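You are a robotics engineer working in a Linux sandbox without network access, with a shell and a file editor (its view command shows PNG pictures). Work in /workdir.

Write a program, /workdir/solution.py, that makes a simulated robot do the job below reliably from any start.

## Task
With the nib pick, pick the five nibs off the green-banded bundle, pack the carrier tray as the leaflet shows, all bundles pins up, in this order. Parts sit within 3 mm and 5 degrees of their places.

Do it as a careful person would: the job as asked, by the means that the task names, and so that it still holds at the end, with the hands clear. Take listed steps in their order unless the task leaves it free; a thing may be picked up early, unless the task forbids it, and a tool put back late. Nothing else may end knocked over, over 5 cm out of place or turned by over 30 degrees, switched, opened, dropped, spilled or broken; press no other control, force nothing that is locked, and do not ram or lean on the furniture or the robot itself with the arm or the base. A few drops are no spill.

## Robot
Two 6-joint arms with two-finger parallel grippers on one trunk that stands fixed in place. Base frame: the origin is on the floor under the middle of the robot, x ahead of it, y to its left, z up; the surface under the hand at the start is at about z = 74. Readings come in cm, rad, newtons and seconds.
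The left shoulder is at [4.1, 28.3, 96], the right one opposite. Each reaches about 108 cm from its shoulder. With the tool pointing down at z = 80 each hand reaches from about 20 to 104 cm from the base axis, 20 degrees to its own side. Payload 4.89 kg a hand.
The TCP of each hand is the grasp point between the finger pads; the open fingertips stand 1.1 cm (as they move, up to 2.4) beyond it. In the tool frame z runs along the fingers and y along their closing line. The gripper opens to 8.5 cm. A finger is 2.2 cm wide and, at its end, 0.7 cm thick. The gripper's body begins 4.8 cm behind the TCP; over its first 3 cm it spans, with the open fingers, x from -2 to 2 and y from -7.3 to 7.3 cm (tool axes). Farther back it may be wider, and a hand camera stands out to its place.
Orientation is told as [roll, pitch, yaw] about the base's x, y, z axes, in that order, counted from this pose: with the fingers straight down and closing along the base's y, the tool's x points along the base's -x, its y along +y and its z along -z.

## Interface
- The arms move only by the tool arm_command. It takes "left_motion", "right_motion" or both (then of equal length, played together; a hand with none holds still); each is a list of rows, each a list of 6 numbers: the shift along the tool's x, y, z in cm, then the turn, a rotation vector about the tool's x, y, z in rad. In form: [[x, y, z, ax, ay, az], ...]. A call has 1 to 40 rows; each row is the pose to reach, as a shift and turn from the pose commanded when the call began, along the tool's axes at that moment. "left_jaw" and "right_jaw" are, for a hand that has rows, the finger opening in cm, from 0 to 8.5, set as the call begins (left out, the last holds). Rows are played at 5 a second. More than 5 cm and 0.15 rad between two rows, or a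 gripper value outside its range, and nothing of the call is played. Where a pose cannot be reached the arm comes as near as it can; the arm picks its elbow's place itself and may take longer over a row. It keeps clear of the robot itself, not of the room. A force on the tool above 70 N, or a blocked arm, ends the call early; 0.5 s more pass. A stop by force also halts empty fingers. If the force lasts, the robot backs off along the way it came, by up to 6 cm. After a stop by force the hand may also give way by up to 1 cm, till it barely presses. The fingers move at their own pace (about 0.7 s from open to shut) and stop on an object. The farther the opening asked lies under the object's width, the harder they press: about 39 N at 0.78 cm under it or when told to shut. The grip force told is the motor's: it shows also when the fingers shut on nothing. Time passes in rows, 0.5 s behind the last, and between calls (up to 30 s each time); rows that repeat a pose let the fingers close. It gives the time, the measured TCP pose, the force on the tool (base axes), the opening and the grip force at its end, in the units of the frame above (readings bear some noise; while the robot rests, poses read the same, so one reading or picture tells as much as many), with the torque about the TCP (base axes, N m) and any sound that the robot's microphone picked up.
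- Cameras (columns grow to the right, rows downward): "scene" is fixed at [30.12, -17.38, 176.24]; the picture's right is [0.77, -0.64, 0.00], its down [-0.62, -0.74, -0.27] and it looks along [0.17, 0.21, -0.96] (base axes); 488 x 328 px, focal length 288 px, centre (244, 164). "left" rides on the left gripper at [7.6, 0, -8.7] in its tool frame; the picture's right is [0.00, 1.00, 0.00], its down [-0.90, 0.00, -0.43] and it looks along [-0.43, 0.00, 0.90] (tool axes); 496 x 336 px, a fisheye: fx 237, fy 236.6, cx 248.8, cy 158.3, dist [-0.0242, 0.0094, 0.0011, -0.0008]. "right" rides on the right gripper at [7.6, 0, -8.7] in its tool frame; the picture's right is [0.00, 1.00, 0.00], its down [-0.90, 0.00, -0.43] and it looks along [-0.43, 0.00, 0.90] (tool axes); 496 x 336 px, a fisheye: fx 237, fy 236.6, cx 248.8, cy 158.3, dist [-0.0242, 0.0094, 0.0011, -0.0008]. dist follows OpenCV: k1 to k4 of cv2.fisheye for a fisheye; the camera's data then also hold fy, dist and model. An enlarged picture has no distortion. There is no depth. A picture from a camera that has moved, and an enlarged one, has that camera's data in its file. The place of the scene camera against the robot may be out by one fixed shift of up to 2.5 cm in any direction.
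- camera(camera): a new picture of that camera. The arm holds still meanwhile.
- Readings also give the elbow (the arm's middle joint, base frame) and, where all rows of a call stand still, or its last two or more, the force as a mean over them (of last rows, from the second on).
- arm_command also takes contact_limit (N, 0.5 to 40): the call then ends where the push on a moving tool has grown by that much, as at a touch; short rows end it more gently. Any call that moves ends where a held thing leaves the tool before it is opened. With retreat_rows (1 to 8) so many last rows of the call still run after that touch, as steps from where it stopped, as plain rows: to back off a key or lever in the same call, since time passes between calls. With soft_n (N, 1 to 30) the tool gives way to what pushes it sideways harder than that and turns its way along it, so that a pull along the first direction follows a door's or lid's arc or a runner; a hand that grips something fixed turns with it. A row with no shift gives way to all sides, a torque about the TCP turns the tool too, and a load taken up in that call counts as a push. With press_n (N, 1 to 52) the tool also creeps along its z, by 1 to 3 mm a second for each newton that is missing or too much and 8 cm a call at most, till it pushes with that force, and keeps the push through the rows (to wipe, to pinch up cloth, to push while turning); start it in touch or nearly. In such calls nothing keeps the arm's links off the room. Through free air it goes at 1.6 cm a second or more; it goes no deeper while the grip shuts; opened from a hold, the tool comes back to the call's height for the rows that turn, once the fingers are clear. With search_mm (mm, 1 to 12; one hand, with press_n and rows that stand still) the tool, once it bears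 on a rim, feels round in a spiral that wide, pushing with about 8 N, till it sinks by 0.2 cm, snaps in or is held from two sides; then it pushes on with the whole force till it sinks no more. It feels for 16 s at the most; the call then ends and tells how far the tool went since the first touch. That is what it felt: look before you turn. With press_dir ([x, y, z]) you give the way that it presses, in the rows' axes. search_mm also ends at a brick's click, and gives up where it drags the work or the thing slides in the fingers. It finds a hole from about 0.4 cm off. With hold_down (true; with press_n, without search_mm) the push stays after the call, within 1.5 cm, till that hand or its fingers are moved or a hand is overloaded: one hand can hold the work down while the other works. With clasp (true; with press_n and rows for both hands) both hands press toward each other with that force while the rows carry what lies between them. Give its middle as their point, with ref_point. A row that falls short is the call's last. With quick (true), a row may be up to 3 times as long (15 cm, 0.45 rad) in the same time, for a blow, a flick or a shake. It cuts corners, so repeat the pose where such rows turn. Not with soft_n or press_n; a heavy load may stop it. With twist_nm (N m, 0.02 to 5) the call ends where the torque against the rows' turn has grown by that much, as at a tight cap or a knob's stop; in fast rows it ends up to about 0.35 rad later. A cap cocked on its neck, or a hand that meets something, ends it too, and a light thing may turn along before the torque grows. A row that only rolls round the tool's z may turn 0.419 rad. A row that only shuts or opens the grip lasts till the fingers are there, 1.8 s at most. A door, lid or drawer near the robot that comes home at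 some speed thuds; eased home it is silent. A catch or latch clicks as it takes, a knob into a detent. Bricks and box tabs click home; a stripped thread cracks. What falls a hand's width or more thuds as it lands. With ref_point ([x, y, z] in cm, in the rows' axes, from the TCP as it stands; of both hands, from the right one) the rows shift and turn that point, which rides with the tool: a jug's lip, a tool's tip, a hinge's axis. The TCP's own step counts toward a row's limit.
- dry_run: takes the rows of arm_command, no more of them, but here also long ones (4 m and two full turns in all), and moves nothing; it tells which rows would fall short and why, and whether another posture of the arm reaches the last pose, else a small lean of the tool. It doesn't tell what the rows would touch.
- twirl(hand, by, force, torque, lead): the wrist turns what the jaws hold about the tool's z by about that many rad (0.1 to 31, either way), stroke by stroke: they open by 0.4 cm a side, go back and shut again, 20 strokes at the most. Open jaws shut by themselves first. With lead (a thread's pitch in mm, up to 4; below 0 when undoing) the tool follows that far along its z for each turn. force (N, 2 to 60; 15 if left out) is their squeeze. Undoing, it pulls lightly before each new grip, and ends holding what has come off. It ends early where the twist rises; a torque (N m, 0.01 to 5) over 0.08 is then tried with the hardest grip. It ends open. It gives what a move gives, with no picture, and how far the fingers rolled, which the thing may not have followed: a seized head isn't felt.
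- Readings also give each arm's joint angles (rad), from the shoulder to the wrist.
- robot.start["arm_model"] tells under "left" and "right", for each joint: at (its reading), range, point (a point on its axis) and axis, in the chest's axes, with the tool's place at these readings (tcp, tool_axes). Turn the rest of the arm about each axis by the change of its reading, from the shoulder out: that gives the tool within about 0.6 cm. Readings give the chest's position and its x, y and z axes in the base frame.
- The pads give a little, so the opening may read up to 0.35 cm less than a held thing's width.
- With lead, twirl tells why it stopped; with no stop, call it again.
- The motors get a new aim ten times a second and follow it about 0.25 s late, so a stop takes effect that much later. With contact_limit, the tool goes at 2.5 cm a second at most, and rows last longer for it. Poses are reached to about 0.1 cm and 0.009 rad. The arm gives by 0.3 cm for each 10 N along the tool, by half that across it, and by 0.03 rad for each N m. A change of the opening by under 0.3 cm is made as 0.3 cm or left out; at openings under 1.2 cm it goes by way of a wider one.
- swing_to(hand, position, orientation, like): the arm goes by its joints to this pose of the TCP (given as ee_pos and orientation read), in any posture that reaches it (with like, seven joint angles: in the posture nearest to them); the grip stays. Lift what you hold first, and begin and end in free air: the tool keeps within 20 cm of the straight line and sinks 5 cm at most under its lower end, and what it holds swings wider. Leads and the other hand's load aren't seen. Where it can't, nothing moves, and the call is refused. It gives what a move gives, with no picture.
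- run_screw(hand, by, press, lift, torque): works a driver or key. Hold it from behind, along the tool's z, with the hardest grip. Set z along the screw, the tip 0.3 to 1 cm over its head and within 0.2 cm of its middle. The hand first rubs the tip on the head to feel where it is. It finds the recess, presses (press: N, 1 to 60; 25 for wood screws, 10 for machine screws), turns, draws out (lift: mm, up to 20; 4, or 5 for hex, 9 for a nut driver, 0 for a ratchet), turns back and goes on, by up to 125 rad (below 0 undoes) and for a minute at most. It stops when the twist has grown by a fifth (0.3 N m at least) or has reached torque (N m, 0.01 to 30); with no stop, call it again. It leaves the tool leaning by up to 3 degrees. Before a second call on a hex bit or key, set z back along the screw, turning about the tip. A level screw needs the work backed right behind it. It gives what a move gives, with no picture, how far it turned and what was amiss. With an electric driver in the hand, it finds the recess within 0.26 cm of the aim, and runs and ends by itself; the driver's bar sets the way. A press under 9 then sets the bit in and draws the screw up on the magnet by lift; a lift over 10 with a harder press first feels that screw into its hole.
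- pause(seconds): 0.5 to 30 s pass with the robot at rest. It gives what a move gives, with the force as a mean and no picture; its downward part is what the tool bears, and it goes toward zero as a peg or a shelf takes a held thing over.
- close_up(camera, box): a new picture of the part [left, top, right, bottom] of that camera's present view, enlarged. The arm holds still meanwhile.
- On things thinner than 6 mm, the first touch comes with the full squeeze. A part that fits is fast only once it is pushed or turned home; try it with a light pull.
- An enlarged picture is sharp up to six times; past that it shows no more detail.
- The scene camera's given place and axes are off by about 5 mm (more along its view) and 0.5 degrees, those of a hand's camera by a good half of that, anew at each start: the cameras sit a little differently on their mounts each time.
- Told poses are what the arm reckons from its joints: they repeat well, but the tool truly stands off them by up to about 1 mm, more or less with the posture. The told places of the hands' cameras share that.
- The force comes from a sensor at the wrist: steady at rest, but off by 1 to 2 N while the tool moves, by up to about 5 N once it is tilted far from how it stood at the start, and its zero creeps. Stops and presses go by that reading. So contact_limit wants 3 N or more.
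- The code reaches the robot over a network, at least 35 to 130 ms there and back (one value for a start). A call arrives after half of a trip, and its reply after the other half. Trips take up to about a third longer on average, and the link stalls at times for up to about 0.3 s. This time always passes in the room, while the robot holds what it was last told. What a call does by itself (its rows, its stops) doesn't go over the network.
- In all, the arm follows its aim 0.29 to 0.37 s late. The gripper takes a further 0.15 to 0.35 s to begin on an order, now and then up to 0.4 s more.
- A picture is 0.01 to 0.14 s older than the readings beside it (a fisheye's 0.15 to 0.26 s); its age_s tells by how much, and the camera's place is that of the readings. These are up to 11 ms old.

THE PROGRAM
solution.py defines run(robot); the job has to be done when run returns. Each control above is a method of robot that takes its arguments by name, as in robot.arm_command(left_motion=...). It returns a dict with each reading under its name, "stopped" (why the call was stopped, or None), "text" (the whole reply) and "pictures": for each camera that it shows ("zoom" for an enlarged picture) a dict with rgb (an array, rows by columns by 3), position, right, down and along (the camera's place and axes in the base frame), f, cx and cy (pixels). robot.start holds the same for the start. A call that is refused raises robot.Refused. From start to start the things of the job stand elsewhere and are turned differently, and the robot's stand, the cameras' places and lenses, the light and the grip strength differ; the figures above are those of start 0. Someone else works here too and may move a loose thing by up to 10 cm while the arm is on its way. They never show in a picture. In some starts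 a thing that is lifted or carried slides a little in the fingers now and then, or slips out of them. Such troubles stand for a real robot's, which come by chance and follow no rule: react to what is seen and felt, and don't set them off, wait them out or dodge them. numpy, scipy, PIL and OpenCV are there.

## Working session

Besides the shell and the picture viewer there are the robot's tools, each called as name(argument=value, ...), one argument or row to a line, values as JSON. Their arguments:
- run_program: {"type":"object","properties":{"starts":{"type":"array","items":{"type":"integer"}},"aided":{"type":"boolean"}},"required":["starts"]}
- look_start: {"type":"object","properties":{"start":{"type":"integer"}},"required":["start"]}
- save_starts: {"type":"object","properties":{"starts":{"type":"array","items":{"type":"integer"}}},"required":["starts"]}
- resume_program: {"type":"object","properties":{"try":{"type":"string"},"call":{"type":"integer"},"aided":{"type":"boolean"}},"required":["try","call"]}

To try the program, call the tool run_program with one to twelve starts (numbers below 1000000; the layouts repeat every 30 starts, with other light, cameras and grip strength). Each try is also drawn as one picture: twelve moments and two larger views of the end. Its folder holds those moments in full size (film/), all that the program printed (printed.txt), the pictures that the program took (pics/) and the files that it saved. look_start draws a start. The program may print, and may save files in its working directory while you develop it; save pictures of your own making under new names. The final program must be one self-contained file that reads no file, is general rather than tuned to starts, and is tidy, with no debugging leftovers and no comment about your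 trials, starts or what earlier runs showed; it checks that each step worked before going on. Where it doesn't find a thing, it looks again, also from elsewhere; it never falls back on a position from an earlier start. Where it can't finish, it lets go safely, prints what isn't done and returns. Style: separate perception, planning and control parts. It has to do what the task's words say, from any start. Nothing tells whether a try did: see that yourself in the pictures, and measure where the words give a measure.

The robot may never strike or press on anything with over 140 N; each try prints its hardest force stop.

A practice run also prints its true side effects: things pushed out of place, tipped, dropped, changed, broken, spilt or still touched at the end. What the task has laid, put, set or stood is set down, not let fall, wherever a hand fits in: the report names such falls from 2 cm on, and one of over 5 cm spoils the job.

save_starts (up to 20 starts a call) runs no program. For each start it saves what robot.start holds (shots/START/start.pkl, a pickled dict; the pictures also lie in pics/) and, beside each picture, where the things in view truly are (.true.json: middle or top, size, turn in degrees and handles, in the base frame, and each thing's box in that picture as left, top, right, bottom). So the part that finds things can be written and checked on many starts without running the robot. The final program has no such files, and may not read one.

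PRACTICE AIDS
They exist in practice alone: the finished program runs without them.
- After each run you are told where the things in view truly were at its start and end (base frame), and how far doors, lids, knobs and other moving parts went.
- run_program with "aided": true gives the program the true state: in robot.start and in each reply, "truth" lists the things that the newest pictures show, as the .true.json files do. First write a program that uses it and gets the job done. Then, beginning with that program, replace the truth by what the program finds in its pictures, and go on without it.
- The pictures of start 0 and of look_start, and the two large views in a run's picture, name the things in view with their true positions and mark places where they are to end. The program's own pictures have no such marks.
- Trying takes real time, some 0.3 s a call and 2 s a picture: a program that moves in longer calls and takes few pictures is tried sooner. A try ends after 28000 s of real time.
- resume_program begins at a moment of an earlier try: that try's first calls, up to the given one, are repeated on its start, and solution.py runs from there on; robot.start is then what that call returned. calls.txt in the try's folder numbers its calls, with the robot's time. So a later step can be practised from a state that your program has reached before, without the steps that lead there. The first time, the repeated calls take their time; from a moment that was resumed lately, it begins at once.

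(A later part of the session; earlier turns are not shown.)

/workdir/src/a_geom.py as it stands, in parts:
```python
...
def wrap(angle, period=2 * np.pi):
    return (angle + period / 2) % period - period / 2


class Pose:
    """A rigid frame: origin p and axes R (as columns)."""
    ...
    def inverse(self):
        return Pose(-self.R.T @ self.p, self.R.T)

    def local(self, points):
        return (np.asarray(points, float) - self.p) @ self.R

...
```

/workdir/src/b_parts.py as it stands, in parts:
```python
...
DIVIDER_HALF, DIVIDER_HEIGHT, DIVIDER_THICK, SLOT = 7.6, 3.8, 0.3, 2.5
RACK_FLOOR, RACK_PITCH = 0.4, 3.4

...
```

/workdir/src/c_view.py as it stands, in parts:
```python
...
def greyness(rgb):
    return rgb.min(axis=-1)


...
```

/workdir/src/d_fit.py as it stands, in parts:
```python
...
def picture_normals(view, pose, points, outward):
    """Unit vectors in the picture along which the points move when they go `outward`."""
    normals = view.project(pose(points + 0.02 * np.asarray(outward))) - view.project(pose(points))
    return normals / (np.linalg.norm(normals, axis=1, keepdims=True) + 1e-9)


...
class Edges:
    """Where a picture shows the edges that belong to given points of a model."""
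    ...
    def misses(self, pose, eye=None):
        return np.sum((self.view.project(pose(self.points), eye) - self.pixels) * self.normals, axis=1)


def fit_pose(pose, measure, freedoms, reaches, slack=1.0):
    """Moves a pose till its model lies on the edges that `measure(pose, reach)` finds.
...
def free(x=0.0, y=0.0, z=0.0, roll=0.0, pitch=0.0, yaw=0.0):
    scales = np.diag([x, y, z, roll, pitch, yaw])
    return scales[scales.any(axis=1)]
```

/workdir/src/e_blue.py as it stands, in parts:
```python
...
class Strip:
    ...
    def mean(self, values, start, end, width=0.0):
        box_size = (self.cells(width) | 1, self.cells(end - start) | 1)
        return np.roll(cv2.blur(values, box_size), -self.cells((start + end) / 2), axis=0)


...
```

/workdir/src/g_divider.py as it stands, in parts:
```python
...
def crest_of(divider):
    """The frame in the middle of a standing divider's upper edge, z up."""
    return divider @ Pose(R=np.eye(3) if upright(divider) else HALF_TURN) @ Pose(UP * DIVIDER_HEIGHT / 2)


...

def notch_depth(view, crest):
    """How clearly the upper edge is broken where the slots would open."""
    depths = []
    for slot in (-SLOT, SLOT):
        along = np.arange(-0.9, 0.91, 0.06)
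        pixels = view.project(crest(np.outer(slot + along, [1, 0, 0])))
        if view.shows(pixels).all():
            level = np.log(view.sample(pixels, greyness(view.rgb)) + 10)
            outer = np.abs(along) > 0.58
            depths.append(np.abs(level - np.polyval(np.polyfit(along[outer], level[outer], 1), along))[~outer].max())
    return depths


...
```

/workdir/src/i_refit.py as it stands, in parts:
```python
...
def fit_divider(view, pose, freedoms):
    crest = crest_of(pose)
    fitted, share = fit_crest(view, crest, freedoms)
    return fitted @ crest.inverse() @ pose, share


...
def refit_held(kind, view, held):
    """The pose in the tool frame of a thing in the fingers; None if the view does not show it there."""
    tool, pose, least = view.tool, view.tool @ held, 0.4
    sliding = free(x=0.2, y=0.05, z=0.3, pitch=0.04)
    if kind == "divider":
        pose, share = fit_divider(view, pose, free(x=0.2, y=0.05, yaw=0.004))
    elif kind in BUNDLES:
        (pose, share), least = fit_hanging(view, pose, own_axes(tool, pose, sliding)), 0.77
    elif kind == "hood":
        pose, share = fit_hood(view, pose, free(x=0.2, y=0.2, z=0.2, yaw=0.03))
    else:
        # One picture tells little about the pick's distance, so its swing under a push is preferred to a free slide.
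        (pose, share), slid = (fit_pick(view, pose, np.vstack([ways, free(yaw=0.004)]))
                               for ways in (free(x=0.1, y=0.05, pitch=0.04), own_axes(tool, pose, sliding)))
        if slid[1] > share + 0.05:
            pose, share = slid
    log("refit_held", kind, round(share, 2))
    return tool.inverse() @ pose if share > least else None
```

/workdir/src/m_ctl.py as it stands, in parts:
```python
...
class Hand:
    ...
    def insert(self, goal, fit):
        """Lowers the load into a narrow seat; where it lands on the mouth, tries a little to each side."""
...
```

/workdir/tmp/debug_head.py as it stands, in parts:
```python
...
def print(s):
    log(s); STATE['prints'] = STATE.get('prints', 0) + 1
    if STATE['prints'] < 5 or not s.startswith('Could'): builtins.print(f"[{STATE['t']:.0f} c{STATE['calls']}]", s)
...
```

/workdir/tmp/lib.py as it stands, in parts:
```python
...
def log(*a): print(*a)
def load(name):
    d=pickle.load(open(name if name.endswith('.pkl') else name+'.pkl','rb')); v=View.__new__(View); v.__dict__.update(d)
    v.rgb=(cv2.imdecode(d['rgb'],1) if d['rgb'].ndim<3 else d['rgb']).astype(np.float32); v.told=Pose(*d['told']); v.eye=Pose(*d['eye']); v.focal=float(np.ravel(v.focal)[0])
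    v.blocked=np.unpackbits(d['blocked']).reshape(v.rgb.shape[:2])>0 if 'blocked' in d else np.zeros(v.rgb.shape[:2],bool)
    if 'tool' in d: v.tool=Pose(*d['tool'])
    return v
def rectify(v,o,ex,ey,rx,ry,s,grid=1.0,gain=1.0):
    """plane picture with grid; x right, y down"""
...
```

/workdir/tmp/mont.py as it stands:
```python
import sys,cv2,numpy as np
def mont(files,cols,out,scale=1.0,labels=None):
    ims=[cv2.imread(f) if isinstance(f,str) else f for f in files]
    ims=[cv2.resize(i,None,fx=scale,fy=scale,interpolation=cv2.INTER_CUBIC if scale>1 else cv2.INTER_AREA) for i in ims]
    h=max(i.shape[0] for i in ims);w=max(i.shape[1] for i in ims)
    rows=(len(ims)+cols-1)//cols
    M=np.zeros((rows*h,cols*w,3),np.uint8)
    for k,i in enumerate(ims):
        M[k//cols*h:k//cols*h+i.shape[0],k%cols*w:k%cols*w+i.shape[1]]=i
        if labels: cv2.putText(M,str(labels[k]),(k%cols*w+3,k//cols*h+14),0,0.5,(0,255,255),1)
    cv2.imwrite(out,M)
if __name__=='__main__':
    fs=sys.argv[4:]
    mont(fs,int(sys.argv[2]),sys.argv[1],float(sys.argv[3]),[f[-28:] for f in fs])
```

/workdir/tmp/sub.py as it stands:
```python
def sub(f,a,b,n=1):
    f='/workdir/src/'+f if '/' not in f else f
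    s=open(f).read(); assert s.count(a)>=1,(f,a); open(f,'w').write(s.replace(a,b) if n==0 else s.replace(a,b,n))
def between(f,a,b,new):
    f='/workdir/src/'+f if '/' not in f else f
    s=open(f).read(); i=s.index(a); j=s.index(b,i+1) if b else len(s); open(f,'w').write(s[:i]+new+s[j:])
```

View /workdir/tmp/o.png

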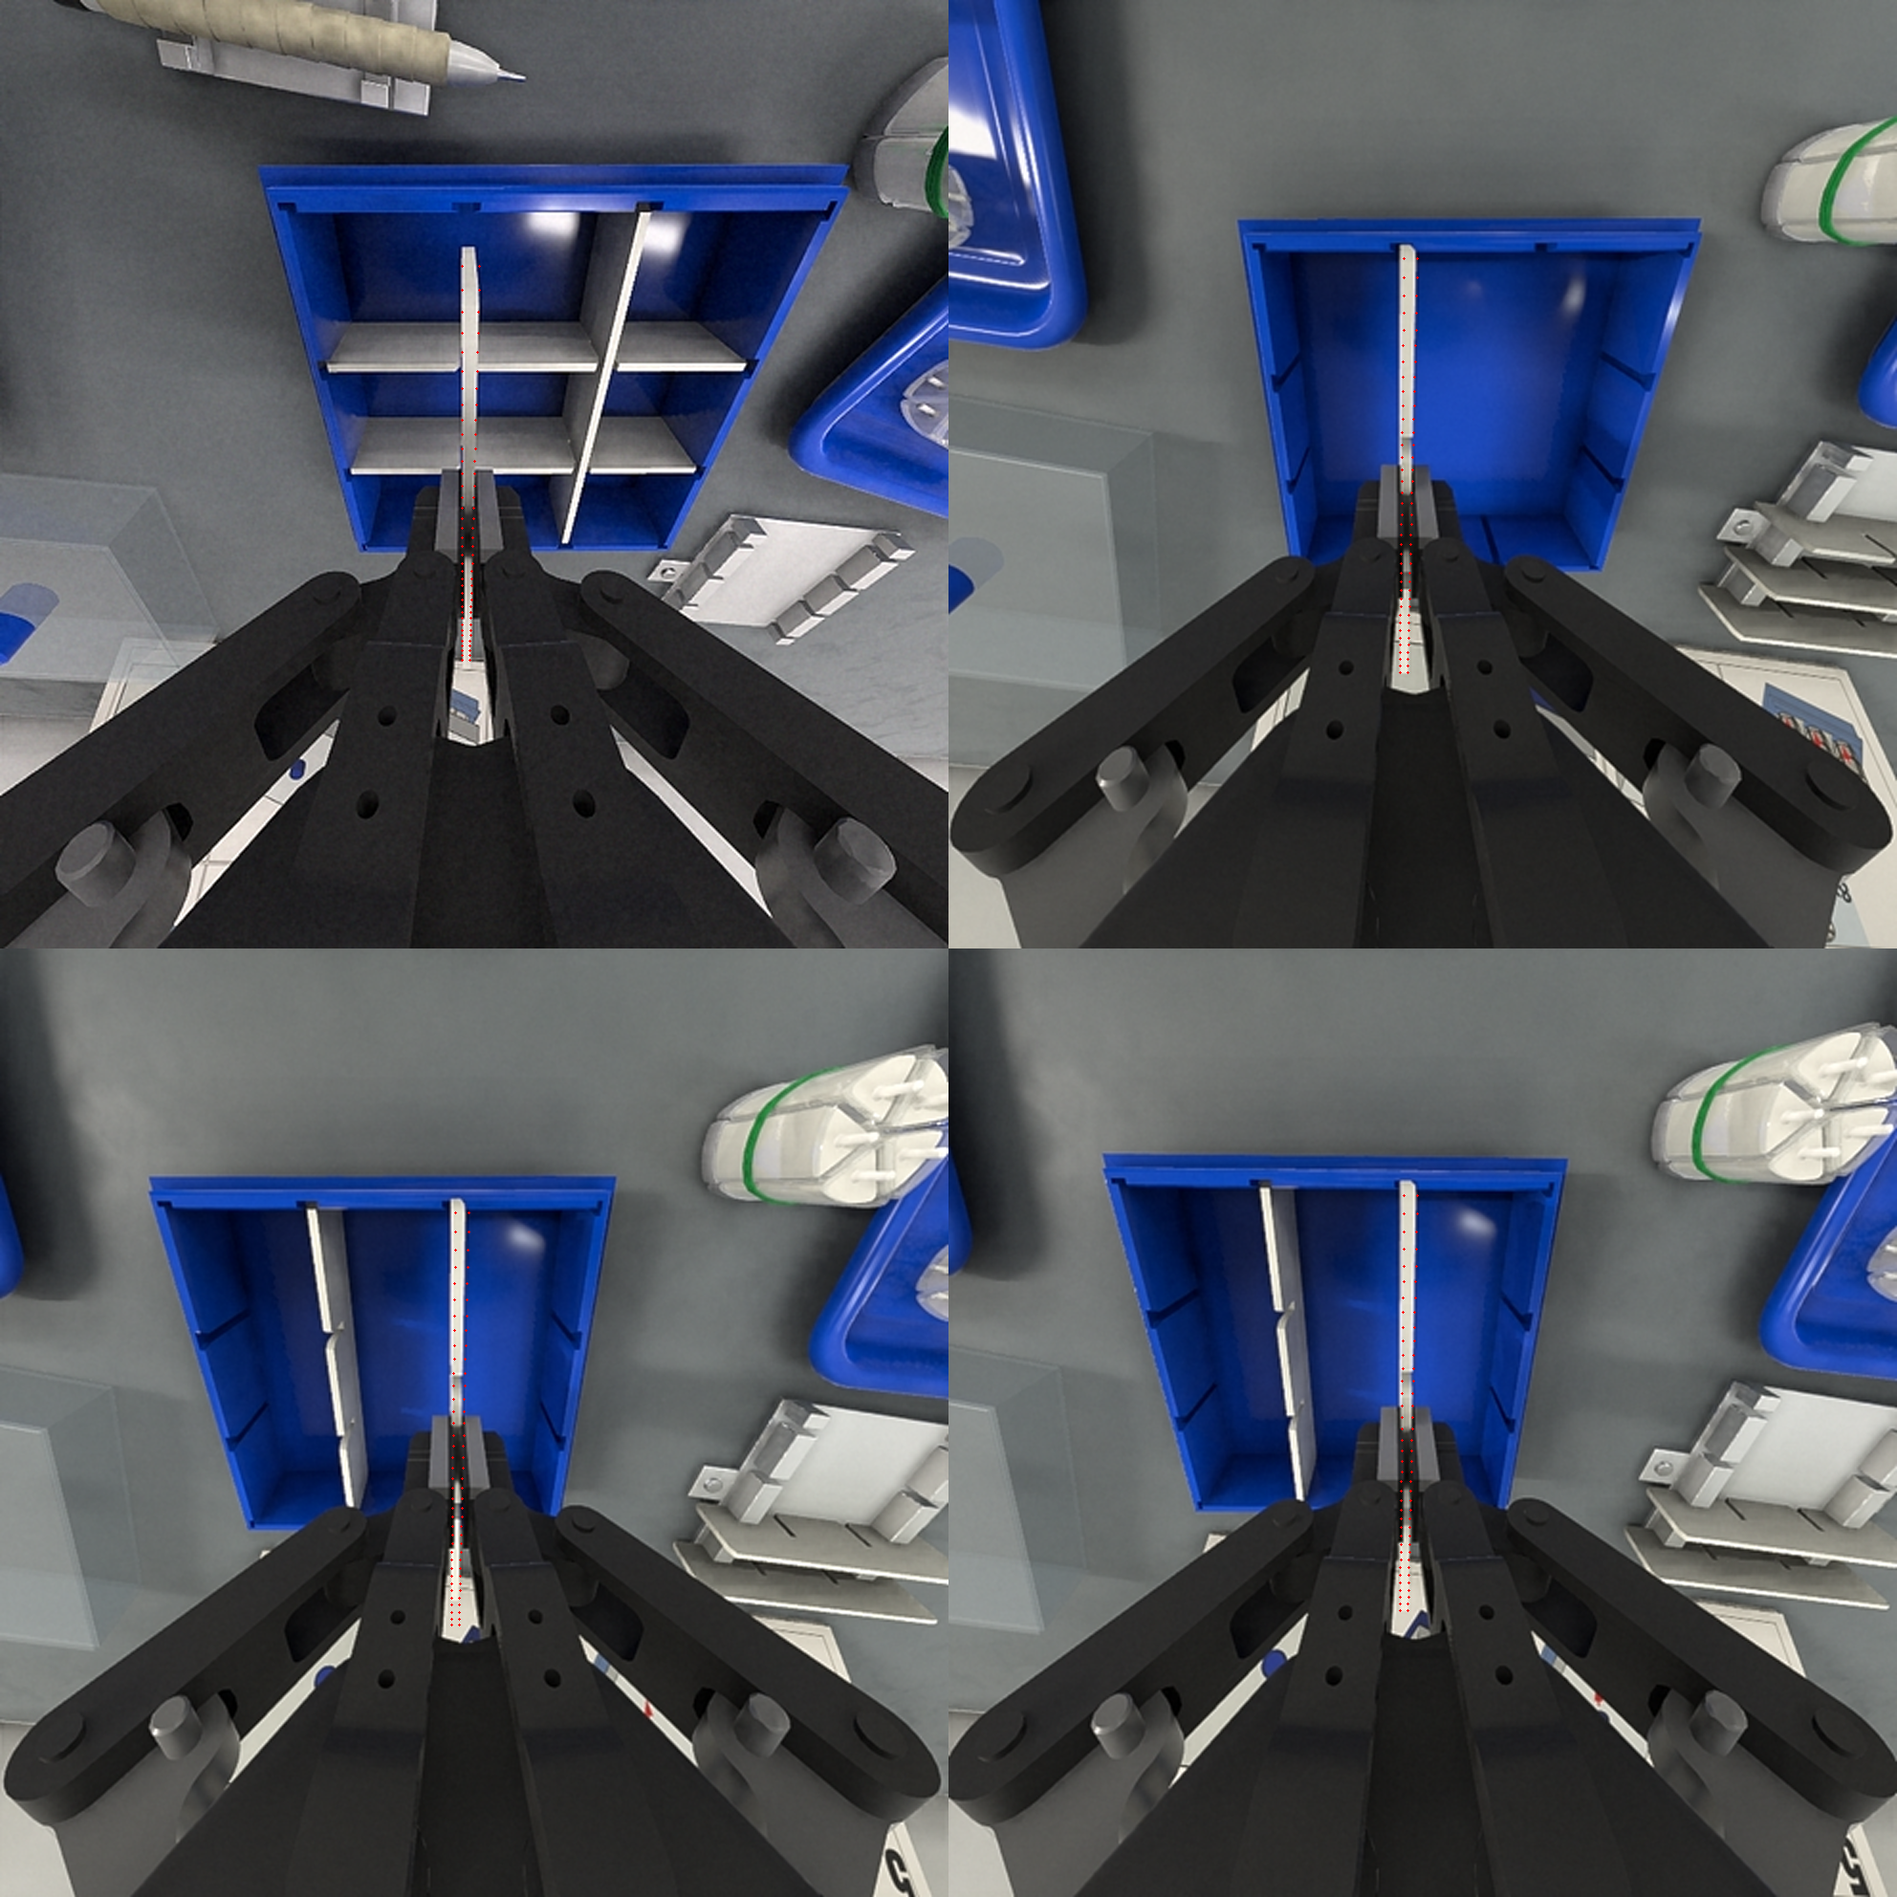

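```bash
cd /workdir && cat > tmp/ed5.py <<'E'
import sys; sys.path.insert(0,'tmp')
from sub import *
sub('src/g_divider.py','''def notch_depth(view, crest):''','''def fit_hanging_divider(view, divider):
    """Fits the outline of a divider that hangs edgewise under the camera; the end near the camera has to show."""
    crest, image, scale = crest_of(divider), greyness(view.rgb), view.scale(divider.p)
    eye, half = crest.local(view.eye.p), DIVIDER_THICK / 2
    sides = np.array([[x, side * half, -DIVIDER_HEIGHT * (side * eye[1] > half)]
                      for side in (-1, 1) for x in np.arange(-7.1, 7.2, 0.2) if abs(abs(x) - SLOT) > 0.5])

    def end(pose, reach):
        eye = pose.local(view.eye.p)
        x, z = max(DIVIDER_CORNERS, key=lambda corner: (corner[0] - abs(eye[0])) / (eye[2] - corner[1]))
        points = np.array([[x * np.sign(eye[0]), y, z] for y in np.linspace(-0.04, 0.04, 8)])
        return Edges(view, pose, points, picture_normals(view, pose, points, np.sign(points) * [1, 0, 0]), image, reach, 6)

    outward = np.sign(sides) * [0, 1, 0]
    measure = lambda p, reach: [Edges(view, p, sides, picture_normals(view, p, sides, outward), image, 0.2 * scale, 6), end(p, reach)]
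    fitted, share = fit_pose(crest, measure, free(x=0.3, y=0.05, yaw=0.004), np.array([1.3, 0.6, 0.3, 0.2]) * scale, scale / 20)
    return fitted @ crest.inverse() @ divider, share * (len(end(fitted, 0.1 * scale).points) > 3)


def notch_depth(view, crest):''')
sub('src/b_parts.py','''RACK_FLOOR, RACK_PITCH''','''DIVIDER_CORNERS = [(7.4, 0.0), (7.6, -0.4), (7.6, -3.4), (7.4, -3.8)]  # of one end, from the middle of the upper edge
RACK_FLOOR, RACK_PITCH''')
E
python3 tmp/ed5.py; cat > tmp/x.py <<'E'
from lib import *
import lib,re; lib.log=lambda *a:None
rows=[]
for d in sorted(glob.glob('runs/02[01]_start*')):
    L=open(d+'/log.txt').read()
    for m in re.finditer(r' v(\d+)\] refit_held divider',L):
        v=load(f'{d}/v{int(m.group(1)):03d}')
        pose=v.tool@Pose(*v.held)
        T=[t for t in v.truth if 'divider' in t['name']]
        t=min(T,key=lambda t:np.linalg.norm(np.array(t['centre'])-pose.p))
        o,so=fit_divider(v,pose,free(x=0.2,y=0.05,yaw=0.004)); n,sn=fit_hanging_divider(v,pose)
        eye=crest_of(pose).local(v.eye.p)
        f=lambda p:(p.local(np.array(t['centre'])).round(2), round(np.degrees(wrap(p.yaw-pose.yaw)),1))
        ins=re.search(r'inserted (\S+)',L[m.end():])
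        rows.append([*f(o)[0],f(o)[1],*f(n)[0],f(n)[1],so,sn])
        if np.abs(o.p-n.p).max()>.07 or sn<.9 or abs(f(o)[1]-f(n)[1])>.25: print(d[5:],m.group(1),'eye',eye.round(1),'old',*f(o),round(so,2),'new',*f(n),round(sn,2),'ins',ins and ins.group(1))
r=np.array(rows); print(len(r)); print(np.sqrt((r**2).mean(0)), np.median(np.abs(r),0))
E
python3 tmp/x.py
```

```text
020_start13 50 eye [ 7.5 -0.3  9.4] old [-0.11  0.02 -0.01] -0.1 0.98 new [-0.11  0.01 -0.01] 0.2 1.0 ins -0.04
020_start17 68 eye [-5.1 -0.1 10. ] old [ 0.1  -0.09 -0.03] 0.1 1.0 new [ 0.93 -0.09 -0.03] 0.2 0.93 ins -0.06
020_start19 50 eye [7.7 0.2 9.7] old [ 0.01 -0.01 -0.03] 0.1 1.0 new [ 0.01 -0.03 -0.03] -0.2 1.0 ins 0.02
020_start26 50 eye [-8.1 -0.2  9.6] old [ 0.17 -0.09  0.03] 0.0 1.0 new [ 0.04 -0.06  0.03] -0.5 1.0 ins -0.01
020_start26 55 eye [-8.2 -0.2 10.1] old [ 0.05 -0.13  0.47] 0.1 0.83 new [ 0.02 -0.1   0.47] -0.6 0.82 ins -0.46
020_start26 57 eye [-7.7 -0.2 10.1] old [ 0.04 -0.07  0.47] -0.1 1.0 new [ 0.02 -0.05  0.47] -0.7 0.91 ins -0.46
020_start26 62 eye [-8.1 -0.2  9.9] old [ 0.12  0.02 -0.41] -0.0 1.0 new [-0.02 -0.   -0.41] -0.4 0.92 ins 3.19
020_start26 67 eye [-8.  -0.2 10. ] old [ 0.12 -0.02  0.28] 0.0 1.0 new [-0.02 -0.02  0.28] -0.1 1.0 ins 3.9
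020_start3 50 eye [-7.6 -0.2  9.3] old [ 0.02 -0.01 -0.02] 0.2 0.58 new [ 0.01  0.01 -0.02] -0.7 0.72 ins 0.01
020_start3 55 eye [-7.5 -0.2  8.9] old [-0.03 -0.    0.03] 0.2 0.58 new [-0.03  0.03  0.03] -0.9 0.72 ins -0.02
020_start3 60 eye [-7.4 -0.2  9. ] old [ 0.02  0.06 -0.  ] 0.5 0.68 new [ 0.02 -0.   -0.  ] -0.7 0.72 ins 0.01
020_start3 65 eye [-7.4 -0.2  9. ] old [-0.03  0.07  0.04] 0.4 0.64 new [-0.03  0.03  0.04] -0.7 0.73 ins 0.03
020_start6 53 eye [-7.5  0.2  8.9] old [-0.1  -0.04 -0.07] -0.1 1.0 new [-0.1  -0.08 -0.07] 0.3 1.0 ins 0.05
020_start6 60 eye [-5.3  0.2 10.6] old [-0.01 -0.03  0.15] -0.1 1.0 new [-0.01 -0.06  0.15] 0.3 1.0 ins -0.11
020_start6 65 eye [-7.6  0.2  9. ] old [ 0.02  0.08 -0.03] -0.1 1.0 new [ 0.02  0.13 -0.03] 0.4 0.9 ins 3.57
020_start6 70 eye [-7.6  0.2  9. ] old [ 0.02  0.1  -0.09] -0.2 1.0 new [ 0.02  0.14 -0.09] 0.3 0.9 ins 3.49
020_start7 48 eye [ 7.1 -0.1  9.2] old [-0.07 -0.   -0.  ] -0.1 0.7 new [-0.07  0.01 -0.  ] -0.1 0.58 ins -0.05
020_start7 53 eye [ 7.3 -0.1  9.4] old [-0.02 -0.06  0.06] -0.1 0.7 new [-0.02 -0.05  0.06] -0.1 0.58 ins -0.07
020_start7 58 eye [ 7.3 -0.1  9.1] old [ 0.02  0.07 -0.07] 0.2 0.86 new [ 0.02  0.06 -0.07] 0.6 0.72 ins -0.1
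020_start7 63 eye [ 7.2 -0.1  9.1] old [-0.    0.08  0.03] 0.2 0.88 new [-0.    0.07  0.03] 0.5 0.68 ins -0.05
021_start41 50 eye [-7.8 -0.2  9.3] old [0.14 0.01 0.01] 0.1 1.0 new [0.09 0.04 0.01] -0.3 1.0 ins -0.04
021_start41 55 eye [-7.8 -0.2  9.3] old [ 0.07 -0.04 -0.23] 0.1 1.0 new [ 0.02 -0.01 -0.23] -0.3 1.0 ins 0.17
021_start41 60 eye [-8.  -0.2  9.2] old [ 0.2   0.03 -0.04] 0.2 1.0 new [ 0.11  0.01 -0.04] -0.1 1.0 ins -0.15
021_start41 65 eye [-7.9 -0.2  9.4] old [ 0.11 -0.07 -0.05] 0.1 1.0 new [ 0.04 -0.09 -0.05] -0.3 1.0 ins -0.05
021_start42 50 eye [ 7.6 -0.1  8.9] old [-0.07  0.13 -0.01] 0.1 1.0 new [-0.07  0.14 -0.01] 0.0 0.88 ins 0.04
021_start42 55 eye [ 7.7 -0.1  8.9] old [-0.05  0.11  0.04] 0.1 1.0 new [-0.04  0.12  0.04] 0.0 0.82 ins -0.0
021_start42 60 eye [ 7.6 -0.1  9.1] old [-0.12 -0.01 -0.03] 0.0 1.0 new [-0.12 -0.01 -0.03] 0.2 0.82 ins 3.48
021_start42 65 eye [ 7.6 -0.1  9. ] old [-0.09 -0.05  0.  ] 0.1 1.0 new [-0.09 -0.04  0.  ] -0.0 0.88 ins 0.0
021_start44 60 eye [ 8.  -0.3  9.2] old [-0.1   0.01 -0.01] 0.1 1.0 new [-0.01  0.03 -0.01] 0.1 1.0 ins 0.0
021_start52 48 eye [-8.1 -0.4  9.8] old [0.16 0.11 0.03] -0.6 0.8 new [0.05 0.04 0.03] -0.1 1.0 ins 1.99
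021_start52 51 eye [ 7.4 -0.2  9.5] old [-0.09  0.04 -0.02] -0.0 1.0 new [-0.09  0.07 -0.02] 0.3 1.0 ins -0.13
021_start52 56 eye [-8.1 -0.4  9.7] old [ 0.42  0.09 -1.11] 0.0 1.0 new [ 0.08  0.06 -1.11] 0.1 1.0 ins 4.63
021_start52 59 eye [ 8.1  0.4 10.1] old [-0.08 -0.02  0.03] 0.0 0.62 new [0.02 0.01 0.03] -0.1 1.0 ins 3.48
021_start52 62 eye [-8.1 -0.4 10.1] old [0.11 0.02 0.05] 0.1 0.92 new [-0.    0.02  0.05] 0.0 1.0 ins 3.44
021_start52 67 eye [-8.2 -0.4  9.9] old [ 0.13 -0.04  0.02] 0.1 1.0 new [-0.02  0.    0.02] 0.2 0.98 ins 3.31
021_start52 72 eye [-8.1 -0.4  9.7] old [ 0.15 -0.05 -0.02] 0.0 0.9 new [ 0.01 -0.01 -0.02] 0.2 1.0 ins 3.31
021_start53 50 eye [-8.  -0.2  9.4] old [ 0.19  0.04 -0.19] 0.1 1.0 new [ 0.1   0.04 -0.19] 0.0 1.0 ins 0.25
021_start53 55 eye [8.  0.1 9.3] old [-0.16 -0.04 -0.02] 0.1 1.0 new [-0.06 -0.04 -0.02] 0.1 1.0 ins 0.01
021_start53 60 eye [7.9 0.1 9.4] old [-0.12 -0.02 -0.06] 0.0 1.0 new [-0.03 -0.02 -0.06] 0.0 1.0 ins 0.04
021_start53 65 eye [7.9 0.1 9.4] old [-0.12  0.01 -0.09] 0.1 0.98 new [-0.03  0.02 -0.09] 0.0 1.0 ins 0.01
021_start55 48 eye [ 7.3 -0.   8.6] old [ 0.04 -0.02 -0.06] 0.2 1.0 new [ 0.04 -0.01 -0.06] 0.1 0.88 ins -0.02
021_start55 53 eye [-7.2  0.   8.7] old [ 0.    0.03 -0.01] 0.1 1.0 new [ 0.    0.02 -0.01] 0.1 0.74 ins -0.01
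021_start66 71 eye [ 7.9 -0.2  9.5] old [-0.09  0.07  0.03] -0.1 1.0 new [-0.02  0.09  0.03] 0.3 1.0 ins 3.6
021_start66 76 eye [ 8.  -0.2  9.9] old [-0.16  0.04 -0.03] -0.1 1.0 new [-0.04  0.08 -0.03] 0.4 0.97 ins 0.1
021_start66 81 eye [-7.8  0.2  9.7] old [ 0.05  0.02 -0.07] -0.1 1.0 new [ 0.01  0.04 -0.07] 0.3 1.0 ins -0.03
021_start66 86 eye [ 7.8 -0.2  9.8] old [-0.06  0.05 -0.02] -0.1 1.0 new [-0.02  0.04 -0.02] 0.2 1.0 ins -0.0
021_start77 65 eye [9.2 0.1 7. ] old [-0.69 -0.05 -0.01] 0.2 0.89 new [-0.04 -0.06 -0.01] 0.2 0.95 ins 3.83
98
[0.117 0.053 0.2   0.149 0.109 0.053 0.2   0.261 0.969 0.959] [0.06 0.04 0.03 0.1  0.03 0.04 0.03 0.1  1.   1.  ]
```

```bash
cd /workdir && cat > tmp/x.py <<'E'
from lib import *
import lib; lib.log=lambda *a:None
ims=[]
for r,n in (('020_start3','v055'),('020_start26','v057'),('020_start7','v058'),('020_start17','v068'),('021_start66','v076'),('021_start52','v048')):
    v=load(f'runs/{r}/'+n)
    held=Pose(*v.held); pose=v.tool@held
    c=crest_of(pose)
    im=rectify(v,c.p,c.R[:,1],-c.R[:,0]*np.sign(c.local(v.eye.p)[0]),(-1.5,1.5),(-9.5,0),100,grid=0)
    for x in (135,165): im[::12,x]=(0,0,255)
    ims.append(im)
cv2.imwrite('tmp/o.png',np.hstack(ims))
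E
python3 tmp/x.py
```

```text
(no output)
```

View /workdir/tmp/o.png

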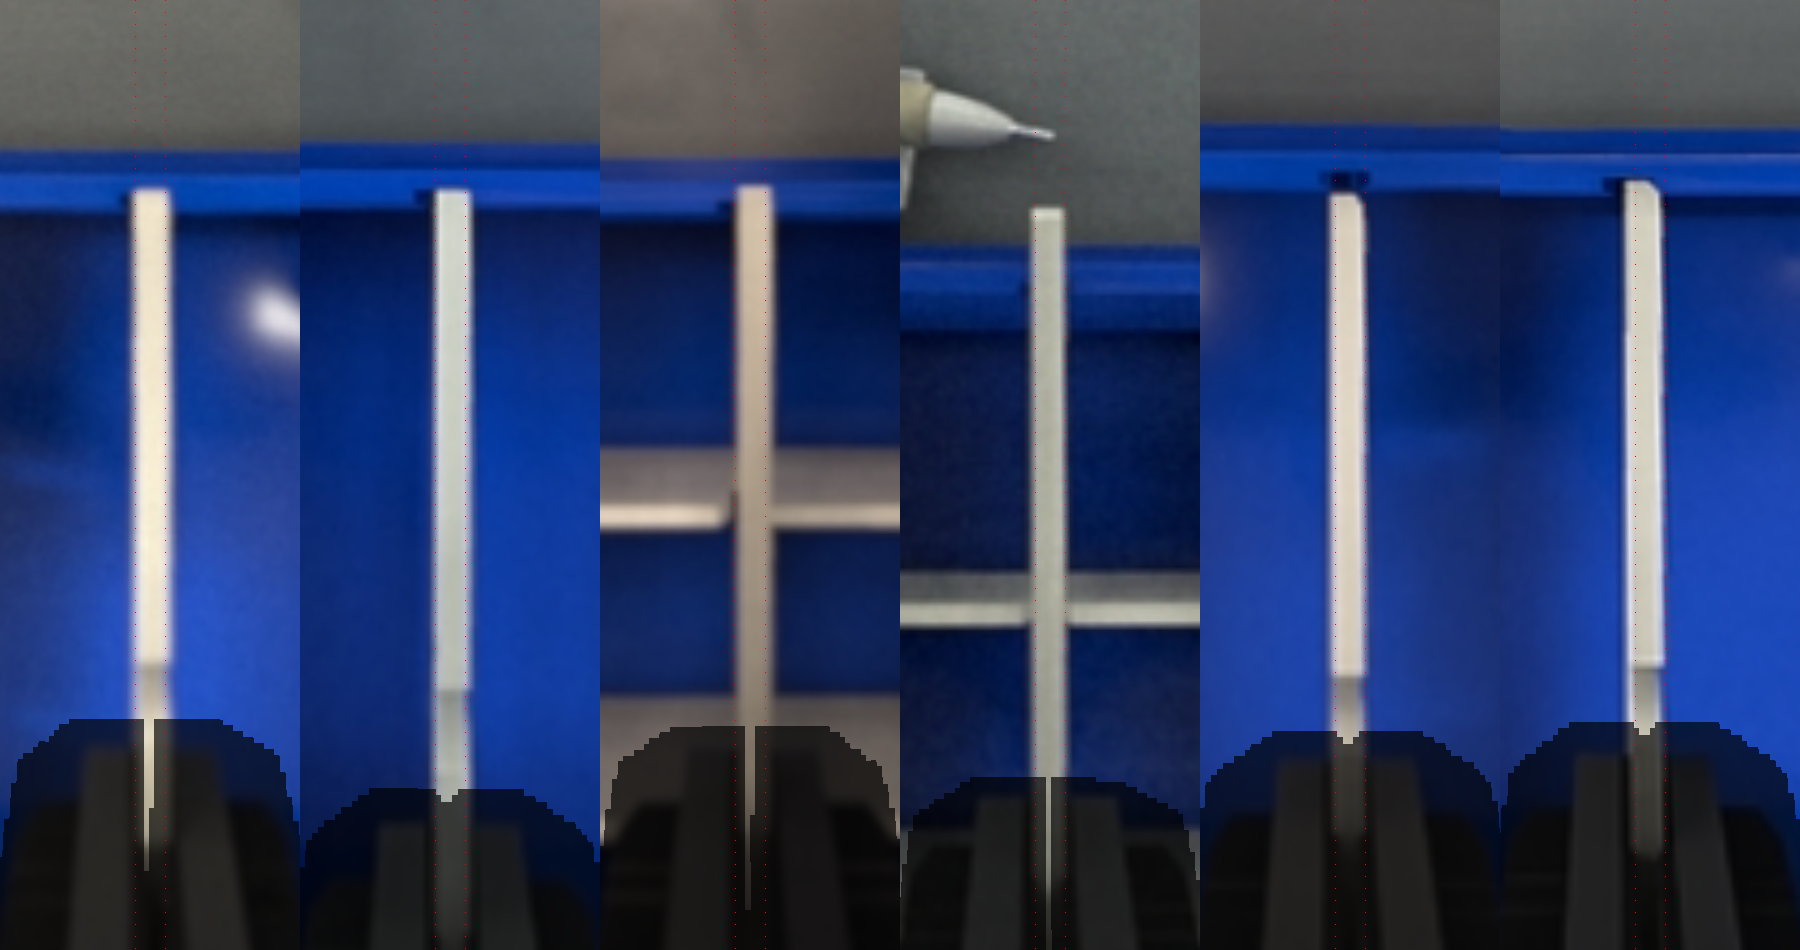

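```bash
cd /workdir && cat > tmp/ed5.py <<'E'
import sys; sys.path.insert(0,'tmp')
from sub import *
between('src/g_divider.py','def fit_hanging_divider(','def notch_depth(','''def hanging_sides(view, crest, reach):
    """Both long sides of the outline of a divider seen edgewise, less the blur that widens a bright strip."""
    eye, half, sides = crest.local(view.eye.p), DIVIDER_THICK / 2, []
    for side in (-1, 1):
        points = np.array([[x, side * half, -DIVIDER_HEIGHT * (side * eye[1] > half)]
                           for x in np.arange(-7.1, 7.2, 0.2) if abs(abs(x) - SLOT) > 0.5])
        sides.append(Edges(view, crest, points, picture_normals(view, crest, points, [0, side, 0]), greyness(view.rgb), reach, 6))
    blur = np.mean([np.median(edges.misses(crest)) if len(edges.points) else 0 for edges in sides])
    for edges in sides:
        edges.pixels += blur * edges.normals
    return sides


def hanging_end(view, crest, reach):
    """The end of that outline that is nearer to the camera."""
    eye = crest.local(view.eye.p)
    x, z = max(DIVIDER_CORNERS, key=lambda corner: (corner[0] - abs(eye[0])) / (eye[2] - corner[1]))
    points = np.array([[x * np.sign(eye[0]), y, z] for y in np.linspace(-0.04, 0.04, 8)])
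    normals = picture_normals(view, crest, points, [np.sign(eye[0]), 0, 0])
    return Edges(view, crest, points, normals, greyness(view.rgb), reach, 6, share=1.0)


def fit_hanging_divider(view, divider):
    crest, scale = crest_of(divider), view.scale(divider.p)
    measure = lambda p, reach: hanging_sides(view, p, 0.2 * scale) + [hanging_end(view, p, reach)]
    fitted, share = fit_pose(crest, measure, free(x=0.3, y=0.05, yaw=0.004), np.array([1.3, 0.6, 0.3, 0.2]) * scale, scale / 20)
    return fitted @ crest.inverse() @ divider, share * (len(hanging_end(view, fitted, 0.1 * scale).points) > 3)


''')
E
python3 tmp/ed5.py; cat > tmp/x.py <<'E'
from lib import *
import lib,re; lib.log=lambda *a:None
rows=[]
for d in sorted(glob.glob('runs/02[01]_start*')):
    L=open(d+'/log.txt').read(); out=[]
    for m in re.finditer(r' v(\d+)\] refit_held divider',L):
        v=load(f'{d}/v{int(m.group(1)):03d}')
        pose=v.tool@Pose(*v.held)
        T=[t for t in v.truth if 'divider' in t['name']]
        t=min(T,key=lambda t:np.linalg.norm(np.array(t['centre'])-pose.p))
        o,so=fit_divider(v,pose,free(x=0.2,y=0.05,yaw=0.004)); n,sn=fit_hanging_divider(v,pose)
        f=lambda p:(p.local(np.array(t['centre'])).round(2), round(np.degrees(wrap(p.yaw-pose.yaw)),1))
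        ins=re.search(r'inserted (\S+)',L[m.end():])
        rows.append([*f(o)[0],f(o)[1],*f(n)[0],f(n)[1],so,sn])
        out.append(f"{f(o)[1]:+.1f}/{f(n)[1]:+.1f} x{f(n)[0][0]:+.2f} s{sn:.1f} i{float(ins.group(1)):.0f}")
    print(d[5:],' | '.join(out))
r=np.array(rows); print(len(r)); print(np.sqrt((r**2).mean(0)), np.median(np.abs(r),0))
E
python3 tmp/x.py
```

```text
020_start10 -0.1/-0.1 x+0.05 s1.0 i1 | -0.1/-0.1 x+0.06 s1.0 i0 | -0.1/-0.1 x+0.04 s1.0 i-0 | -0.1/-0.0 x+0.02 s1.0 i-0
020_start13 -0.1/-0.1 x-0.11 s1.0 i-0 | -0.1/-0.1 x-0.04 s1.0 i0 | -0.0/-0.1 x-0.09 s1.0 i0 | -0.1/-0.1 x-0.09 s1.0 i-0
020_start17 +0.1/+0.1 x+0.02 s1.0 i0 | +0.1/+0.1 x+0.02 s1.0 i0 | +0.1/+0.1 x+0.07 s1.0 i-0 | +0.1/+0.2 x+0.10 s1.0 i-0
020_start18 -0.2/-0.2 x+0.01 s1.0 i-0 | -0.2/-0.2 x-0.05 s1.0 i0 | -0.2/-0.2 x-0.00 s1.0 i0 | -0.2/-0.2 x-0.07 s1.0 i-0
020_start19 +0.1/+0.2 x+0.01 s1.0 i0
020_start24 -0.0/-0.0 x+0.03 s1.0 i-0 | -0.1/-0.1 x-0.01 s1.0 i-0 | -0.0/-0.0 x+0.01 s1.0 i-0 | -0.0/-0.0 x+0.09 s1.0 i-0
020_start26 +0.0/+0.0 x+0.04 s1.0 i-0 | +0.1/+0.0 x+0.02 s1.0 i-0 | -0.1/-0.2 x+0.02 s1.0 i-0 | -0.0/+0.1 x-0.02 s1.0 i3 | +0.0/+0.1 x-0.02 s1.0 i4
020_start28 +0.1/+0.1 x+0.02 s1.0 i0 | +0.1/+0.1 x+0.04 s1.0 i-0 | +0.0/-0.0 x-0.03 s1.0 i-0 | +0.0/+0.0 x-0.03 s1.0 i0
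020_start3 +0.2/+0.2 x+0.02 s1.0 i0 | +0.2/+0.1 x-0.03 s1.0 i-0 | +0.5/+0.2 x+0.02 s0.9 i0 | +0.4/+0.2 x-0.03 s1.0 i0
020_start6 -0.1/-0.1 x-0.10 s1.0 i0 | -0.1/-0.1 x-0.01 s1.0 i-0 | -0.1/-0.1 x+0.02 s1.0 i4 | -0.2/-0.2 x+0.02 s1.0 i3
020_start7 -0.1/+0.0 x-0.07 s1.0 i-0 | -0.1/+0.0 x-0.02 s1.0 i-0 | +0.2/+0.1 x+0.02 s1.0 i-0 | +0.2/+0.1 x-0.00 s1.0 i-0
020_start8 +0.1/+0.1 x-0.01 s1.0 i-0 | +0.1/+0.1 x-0.01 s1.0 i-0 | +0.1/+0.1 x-0.01 s1.0 i-0 | +0.1/+0.1 x-0.05 s1.0 i-0
021_start41 +0.1/+0.2 x+0.09 s1.0 i-0 | +0.1/+0.1 x+0.02 s1.0 i0 | +0.2/+0.3 x+0.10 s1.0 i-0 | +0.1/+0.2 x+0.04 s1.0 i-0
021_start42 +0.1/+0.1 x-0.07 s1.0 i0 | +0.1/+0.1 x-0.04 s1.0 i-0 | +0.0/+0.1 x-0.12 s1.0 i3 | +0.1/+0.1 x-0.09 s1.0 i0
021_start44 +0.1/+0.2 x-0.02 s1.0 i-0 | +0.1/+0.2 x+0.07 s1.0 i-0 | +0.1/+0.1 x-0.01 s1.0 i0 | +0.3/+0.2 x-0.01 s1.0 i0
021_start46 -0.0/-0.0 x-0.10 s1.0 i0 | -0.0/-0.0 x-0.14 s1.0 i-0 | -0.1/-0.2 x-0.09 s1.0 i0 | -0.1/-0.1 x-0.05 s1.0 i0
021_start51 -0.1/-0.1 x+0.08 s1.0 i-0 | -0.2/-0.2 x+0.02 s1.0 i-0 | -0.2/-0.2 x+0.01 s1.0 i-0 | -0.1/-0.1 x-0.04 s1.0 i-0
021_start52 -0.6/+0.1 x+0.05 s1.0 i2 | -0.0/-0.0 x-0.09 s1.0 i-0 | +0.0/+0.1 x+0.08 s1.0 i5 | +0.0/+0.1 x+0.02 s1.0 i3 | +0.1/+0.1 x-0.00 s1.0 i3 | +0.1/+0.3 x-0.02 s1.0 i3 | +0.0/+0.3 x+0.01 s1.0 i3
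021_start53 +0.1/+0.1 x+0.10 s1.0 i0 | +0.1/+0.1 x-0.06 s1.0 i0 | +0.0/+0.1 x-0.02 s1.0 i0 | +0.1/+0.1 x-0.03 s1.0 i0
021_start55 +0.2/+0.2 x+0.04 s1.0 i-0 | +0.1/+0.1 x+0.00 s1.0 i-0 | +0.2/+0.2 x-0.02 s1.0 i-0 | +0.2/+0.2 x-0.04 s1.0 i-0
021_start57 +0.1/+0.1 x-0.08 s1.0 i0 | +0.1/+0.1 x-0.06 s1.0 i0 | +0.2/+0.1 x-0.02 s1.0 i0 | +0.1/+0.2 x-0.03 s1.0 i0
021_start66 -0.1/-0.1 x-0.02 s1.0 i4 | -0.1/-0.1 x-0.04 s1.0 i0 | -0.1/-0.2 x+0.00 s1.0 i-0 | -0.1/-0.1 x-0.02 s1.0 i-0
021_start77 +0.2/+0.2 x-0.14 s1.0 i0 | +0.1/+0.1 x-0.05 s1.0 i-0 | +0.2/+0.2 x-0.03 s1.0 i0 | +0.2/+0.2 x-0.04 s1.0 i4 | +0.2/+0.2 x+0.01 s1.0 i-0
021_start79 +0.0/+0.0 x+0.04 s1.0 i0 | +0.0/+0.0 x+0.10 s1.0 i0 | -0.0/-0.0 x-0.13 s1.0 i4 | +0.0/+0.0 x+0.08 s1.0 i-0
98
[0.117 0.053 0.2   0.149 0.056 0.053 0.2   0.139 0.969 0.997] [0.06 0.04 0.03 0.1  0.03 0.04 0.03 0.1  1.   1.  ]
```

```bash
cd /workdir && python3 - <<'E'
import sys; sys.path.insert(0,'tmp')
from sub import *
sub('src/i_refit.py','pose, share = fit_divider(view, pose, free(x=0.2, y=0.05, yaw=0.004))','pose, share = fit_hanging_divider(view, pose)')
E
sed -n 1,110p src/e_blue.py; grep -n calibrated runs/021_start52/log.txt; grep -h "refit tray" runs/021_start*/log.txt | awk '{print $NF}' | sort -n | awk '{a[NR]=$1} END{print NR, a[1],a[5],a[10],a[20],a[40],a[int(NR/2)]}'
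```

```text
# ------------------------------------------------- perception: tray and bins

class TopMap:
    """Pictures projected onto a level plane."""

    def __init__(self, views, z, centre, half, step):
        self.z, self.step = z, step
        self.corner = np.asarray(centre[:2]) - half
        counts = (2 * np.broadcast_to(half, 2) / step).astype(int)
        self.points = self.point(np.moveaxis(np.indices(counts), 0, -1))
        self.rgb = np.zeros((*counts, 3), np.float32)
        steepness = np.zeros(counts)
        for view in views:
            pixels = view.project(self.points)
            sight = view.eye.p - self.points
            steep = sight[..., 2] / np.linalg.norm(sight, axis=-1) * view.shows(pixels)
            better = steep > steepness
            self.rgb[better], steepness[better] = view.sample(pixels)[better], steep[better]
        self.seen = steepness > 0

    def point(self, cell):
        flat = self.corner + np.asarray(cell) * self.step
        return np.concatenate([flat, np.full_like(flat[..., :1], self.z)], axis=-1)

    def stencil(self, radius, yaw):
        """Coordinates of a square patch of cells, along and across a direction."""
        count = int(radius / self.step)
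        x, y = (np.indices((2 * count + 1,) * 2) - count) * self.step
        return x * np.cos(yaw) + y * np.sin(yaw), y * np.cos(yaw) - x * np.sin(yaw)

    def mean_under(self, values, stencil, least_seen=0.5):
        """For each cell, the mean of the seen values under a stencil centred there; NaN if too little is seen."""
        kernel = (stencil / stencil.sum()).astype(np.float32)
        total, seen = (cv2.filter2D(np.float32(v), -1, kernel, borderType=cv2.BORDER_CONSTANT)
                       for v in (values * self.seen, self.seen))
        return np.where(seen > least_seen, total / np.maximum(seen, 1e-3), np.nan)

    def best_places(self, scores, yaws, least, spacing, count):
        """The best-scoring places, as level poses with their scores, from one score map per yaw."""
        scores = np.nan_to_num(np.array(scores), nan=-9.0)
        best, places = scores.max(axis=0), []
        while len(places) < count and best.max() > least:
            cell = np.unravel_index(best.argmax(), best.shape)
            yaw = yaws[scores[:, cell[0], cell[1]].argmax()]
            places.append((Pose(self.points[cell], about_z(yaw)), float(best[cell])))
            best[np.linalg.norm(self.points - self.points[cell], axis=-1) < spacing] = -9.0
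        return places


class Strip:
    """A top map turned so that its columns run along a direction, for quick means along lines."""

    def __init__(self, top, yaw):
        self.size, self.step = top.seen.shape[::-1], top.step
        self.spin = cv2.getRotationMatrix2D(tuple((np.array(self.size) - 1) / 2), -np.degrees(yaw), 1.0)

    def take(self, values):
        return cv2.warpAffine(np.float32(values), self.spin, self.size, borderMode=cv2.BORDER_REPLICATE)

    def give(self, values):
        return cv2.warpAffine(values, self.spin, self.size, flags=cv2.INTER_LINEAR | cv2.WARP_INVERSE_MAP, borderValue=-9)

    def cells(self, length):
        return int(round(length / self.step))

    def aside(self, values, offset):
        return np.roll(values, -self.cells(offset), axis=1)

    def mean(self, values, start, end, width=0.0):
        box_size = (self.cells(width) | 1, self.cells(end - start) | 1)
        return np.roll(cv2.blur(values, box_size), -self.cells((start + end) / 2), axis=0)


def blue_frames(top, half, period, count):
    """Places where a blue rectangular rim of the given half sizes has no blue round it."""
    blue = blueness(top.rgb) > 0.25
    yaws, scores = np.arange(0, period, np.radians(6)), []
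    for yaw in yaws:
        along, across = top.stencil(np.hypot(*half) + 4, yaw)
        beyond = np.maximum(np.abs(along) - half[0], np.abs(across) - half[1])
        scores.append(top.mean_under(blue, (beyond > -1.5) & (beyond < -0.2))
                      - top.mean_under(blue, (beyond > 0.5) & (beyond < 2.2), 0.4))
    return top.best_places(scores, yaws, 0.4, 6.0, count)


def bins_and_tray(views, centre, half):
    """Rough poses of the bins, and of the tray or None."""
    bins = [pose for pose, score in blue_frames(TopMap(views, TABLE + BIN_RIM, centre, half, 0.4), BIN_HALF, np.pi, 2) if score > 0.7]
    trays = [pose for pose, score in blue_frames(TopMap(views, TABLE + TRAY_LEDGE, centre, half, 0.4), (8.1, 8.1), np.pi / 2, 8)
             if score > 0.55 and all(apart(pose.p, other.p) > 15 for other in bins)]
    for pose in bins + trays:
        pose.p[2] = TABLE
    return bins, trays[0] if trays else None


def pale_shares(views, centre, half, front):
    """A top map, and in what share of the views each place behind `front` is clearly paler than the table."""
    pale, seen = 0, 0
    for view in views:
        top = TopMap([view], TABLE + 0.5, centre, half, 0.3)
        grey, neutral = greyness(top.rgb), top.seen & (blueness(top.rgb) < 0.2) & (top.points[..., 0] > front)
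        pale, seen = pale + (neutral & (grey > 1.38 * np.percentile(grey[neutral], 35))), seen + top.seen
    return TopMap(views, TABLE + 0.5, centre, half, 0.3), pale / np.maximum(seen, 1)


def backdrop_foot(top, pale):
    """Where wide pale things, such as the leaflet, begin behind the work: arrays of y and of x."""
    patch = np.ones((int(7 / top.step) | 1, int(27 / top.step) | 1), np.uint8)
3:[54 c28 v12] calibrated left [-0.378 -0.437 -0.68  -0.006  0.004 -0.001] [76.831  2.328 74.014] [0.011 0.005 0.009 0.015 0.024 0.016 0.011]
4:[88 c44 v19] calibrated right [ 0.251  0.118  0.158  0.001 -0.003 -0.001] [76.703  2.313 74.098] [0.018 0.007 0.011 0.046 0.021 0.013 0.013]
338 0.58 0.63 0.74 0.89 0.95 0.99
```

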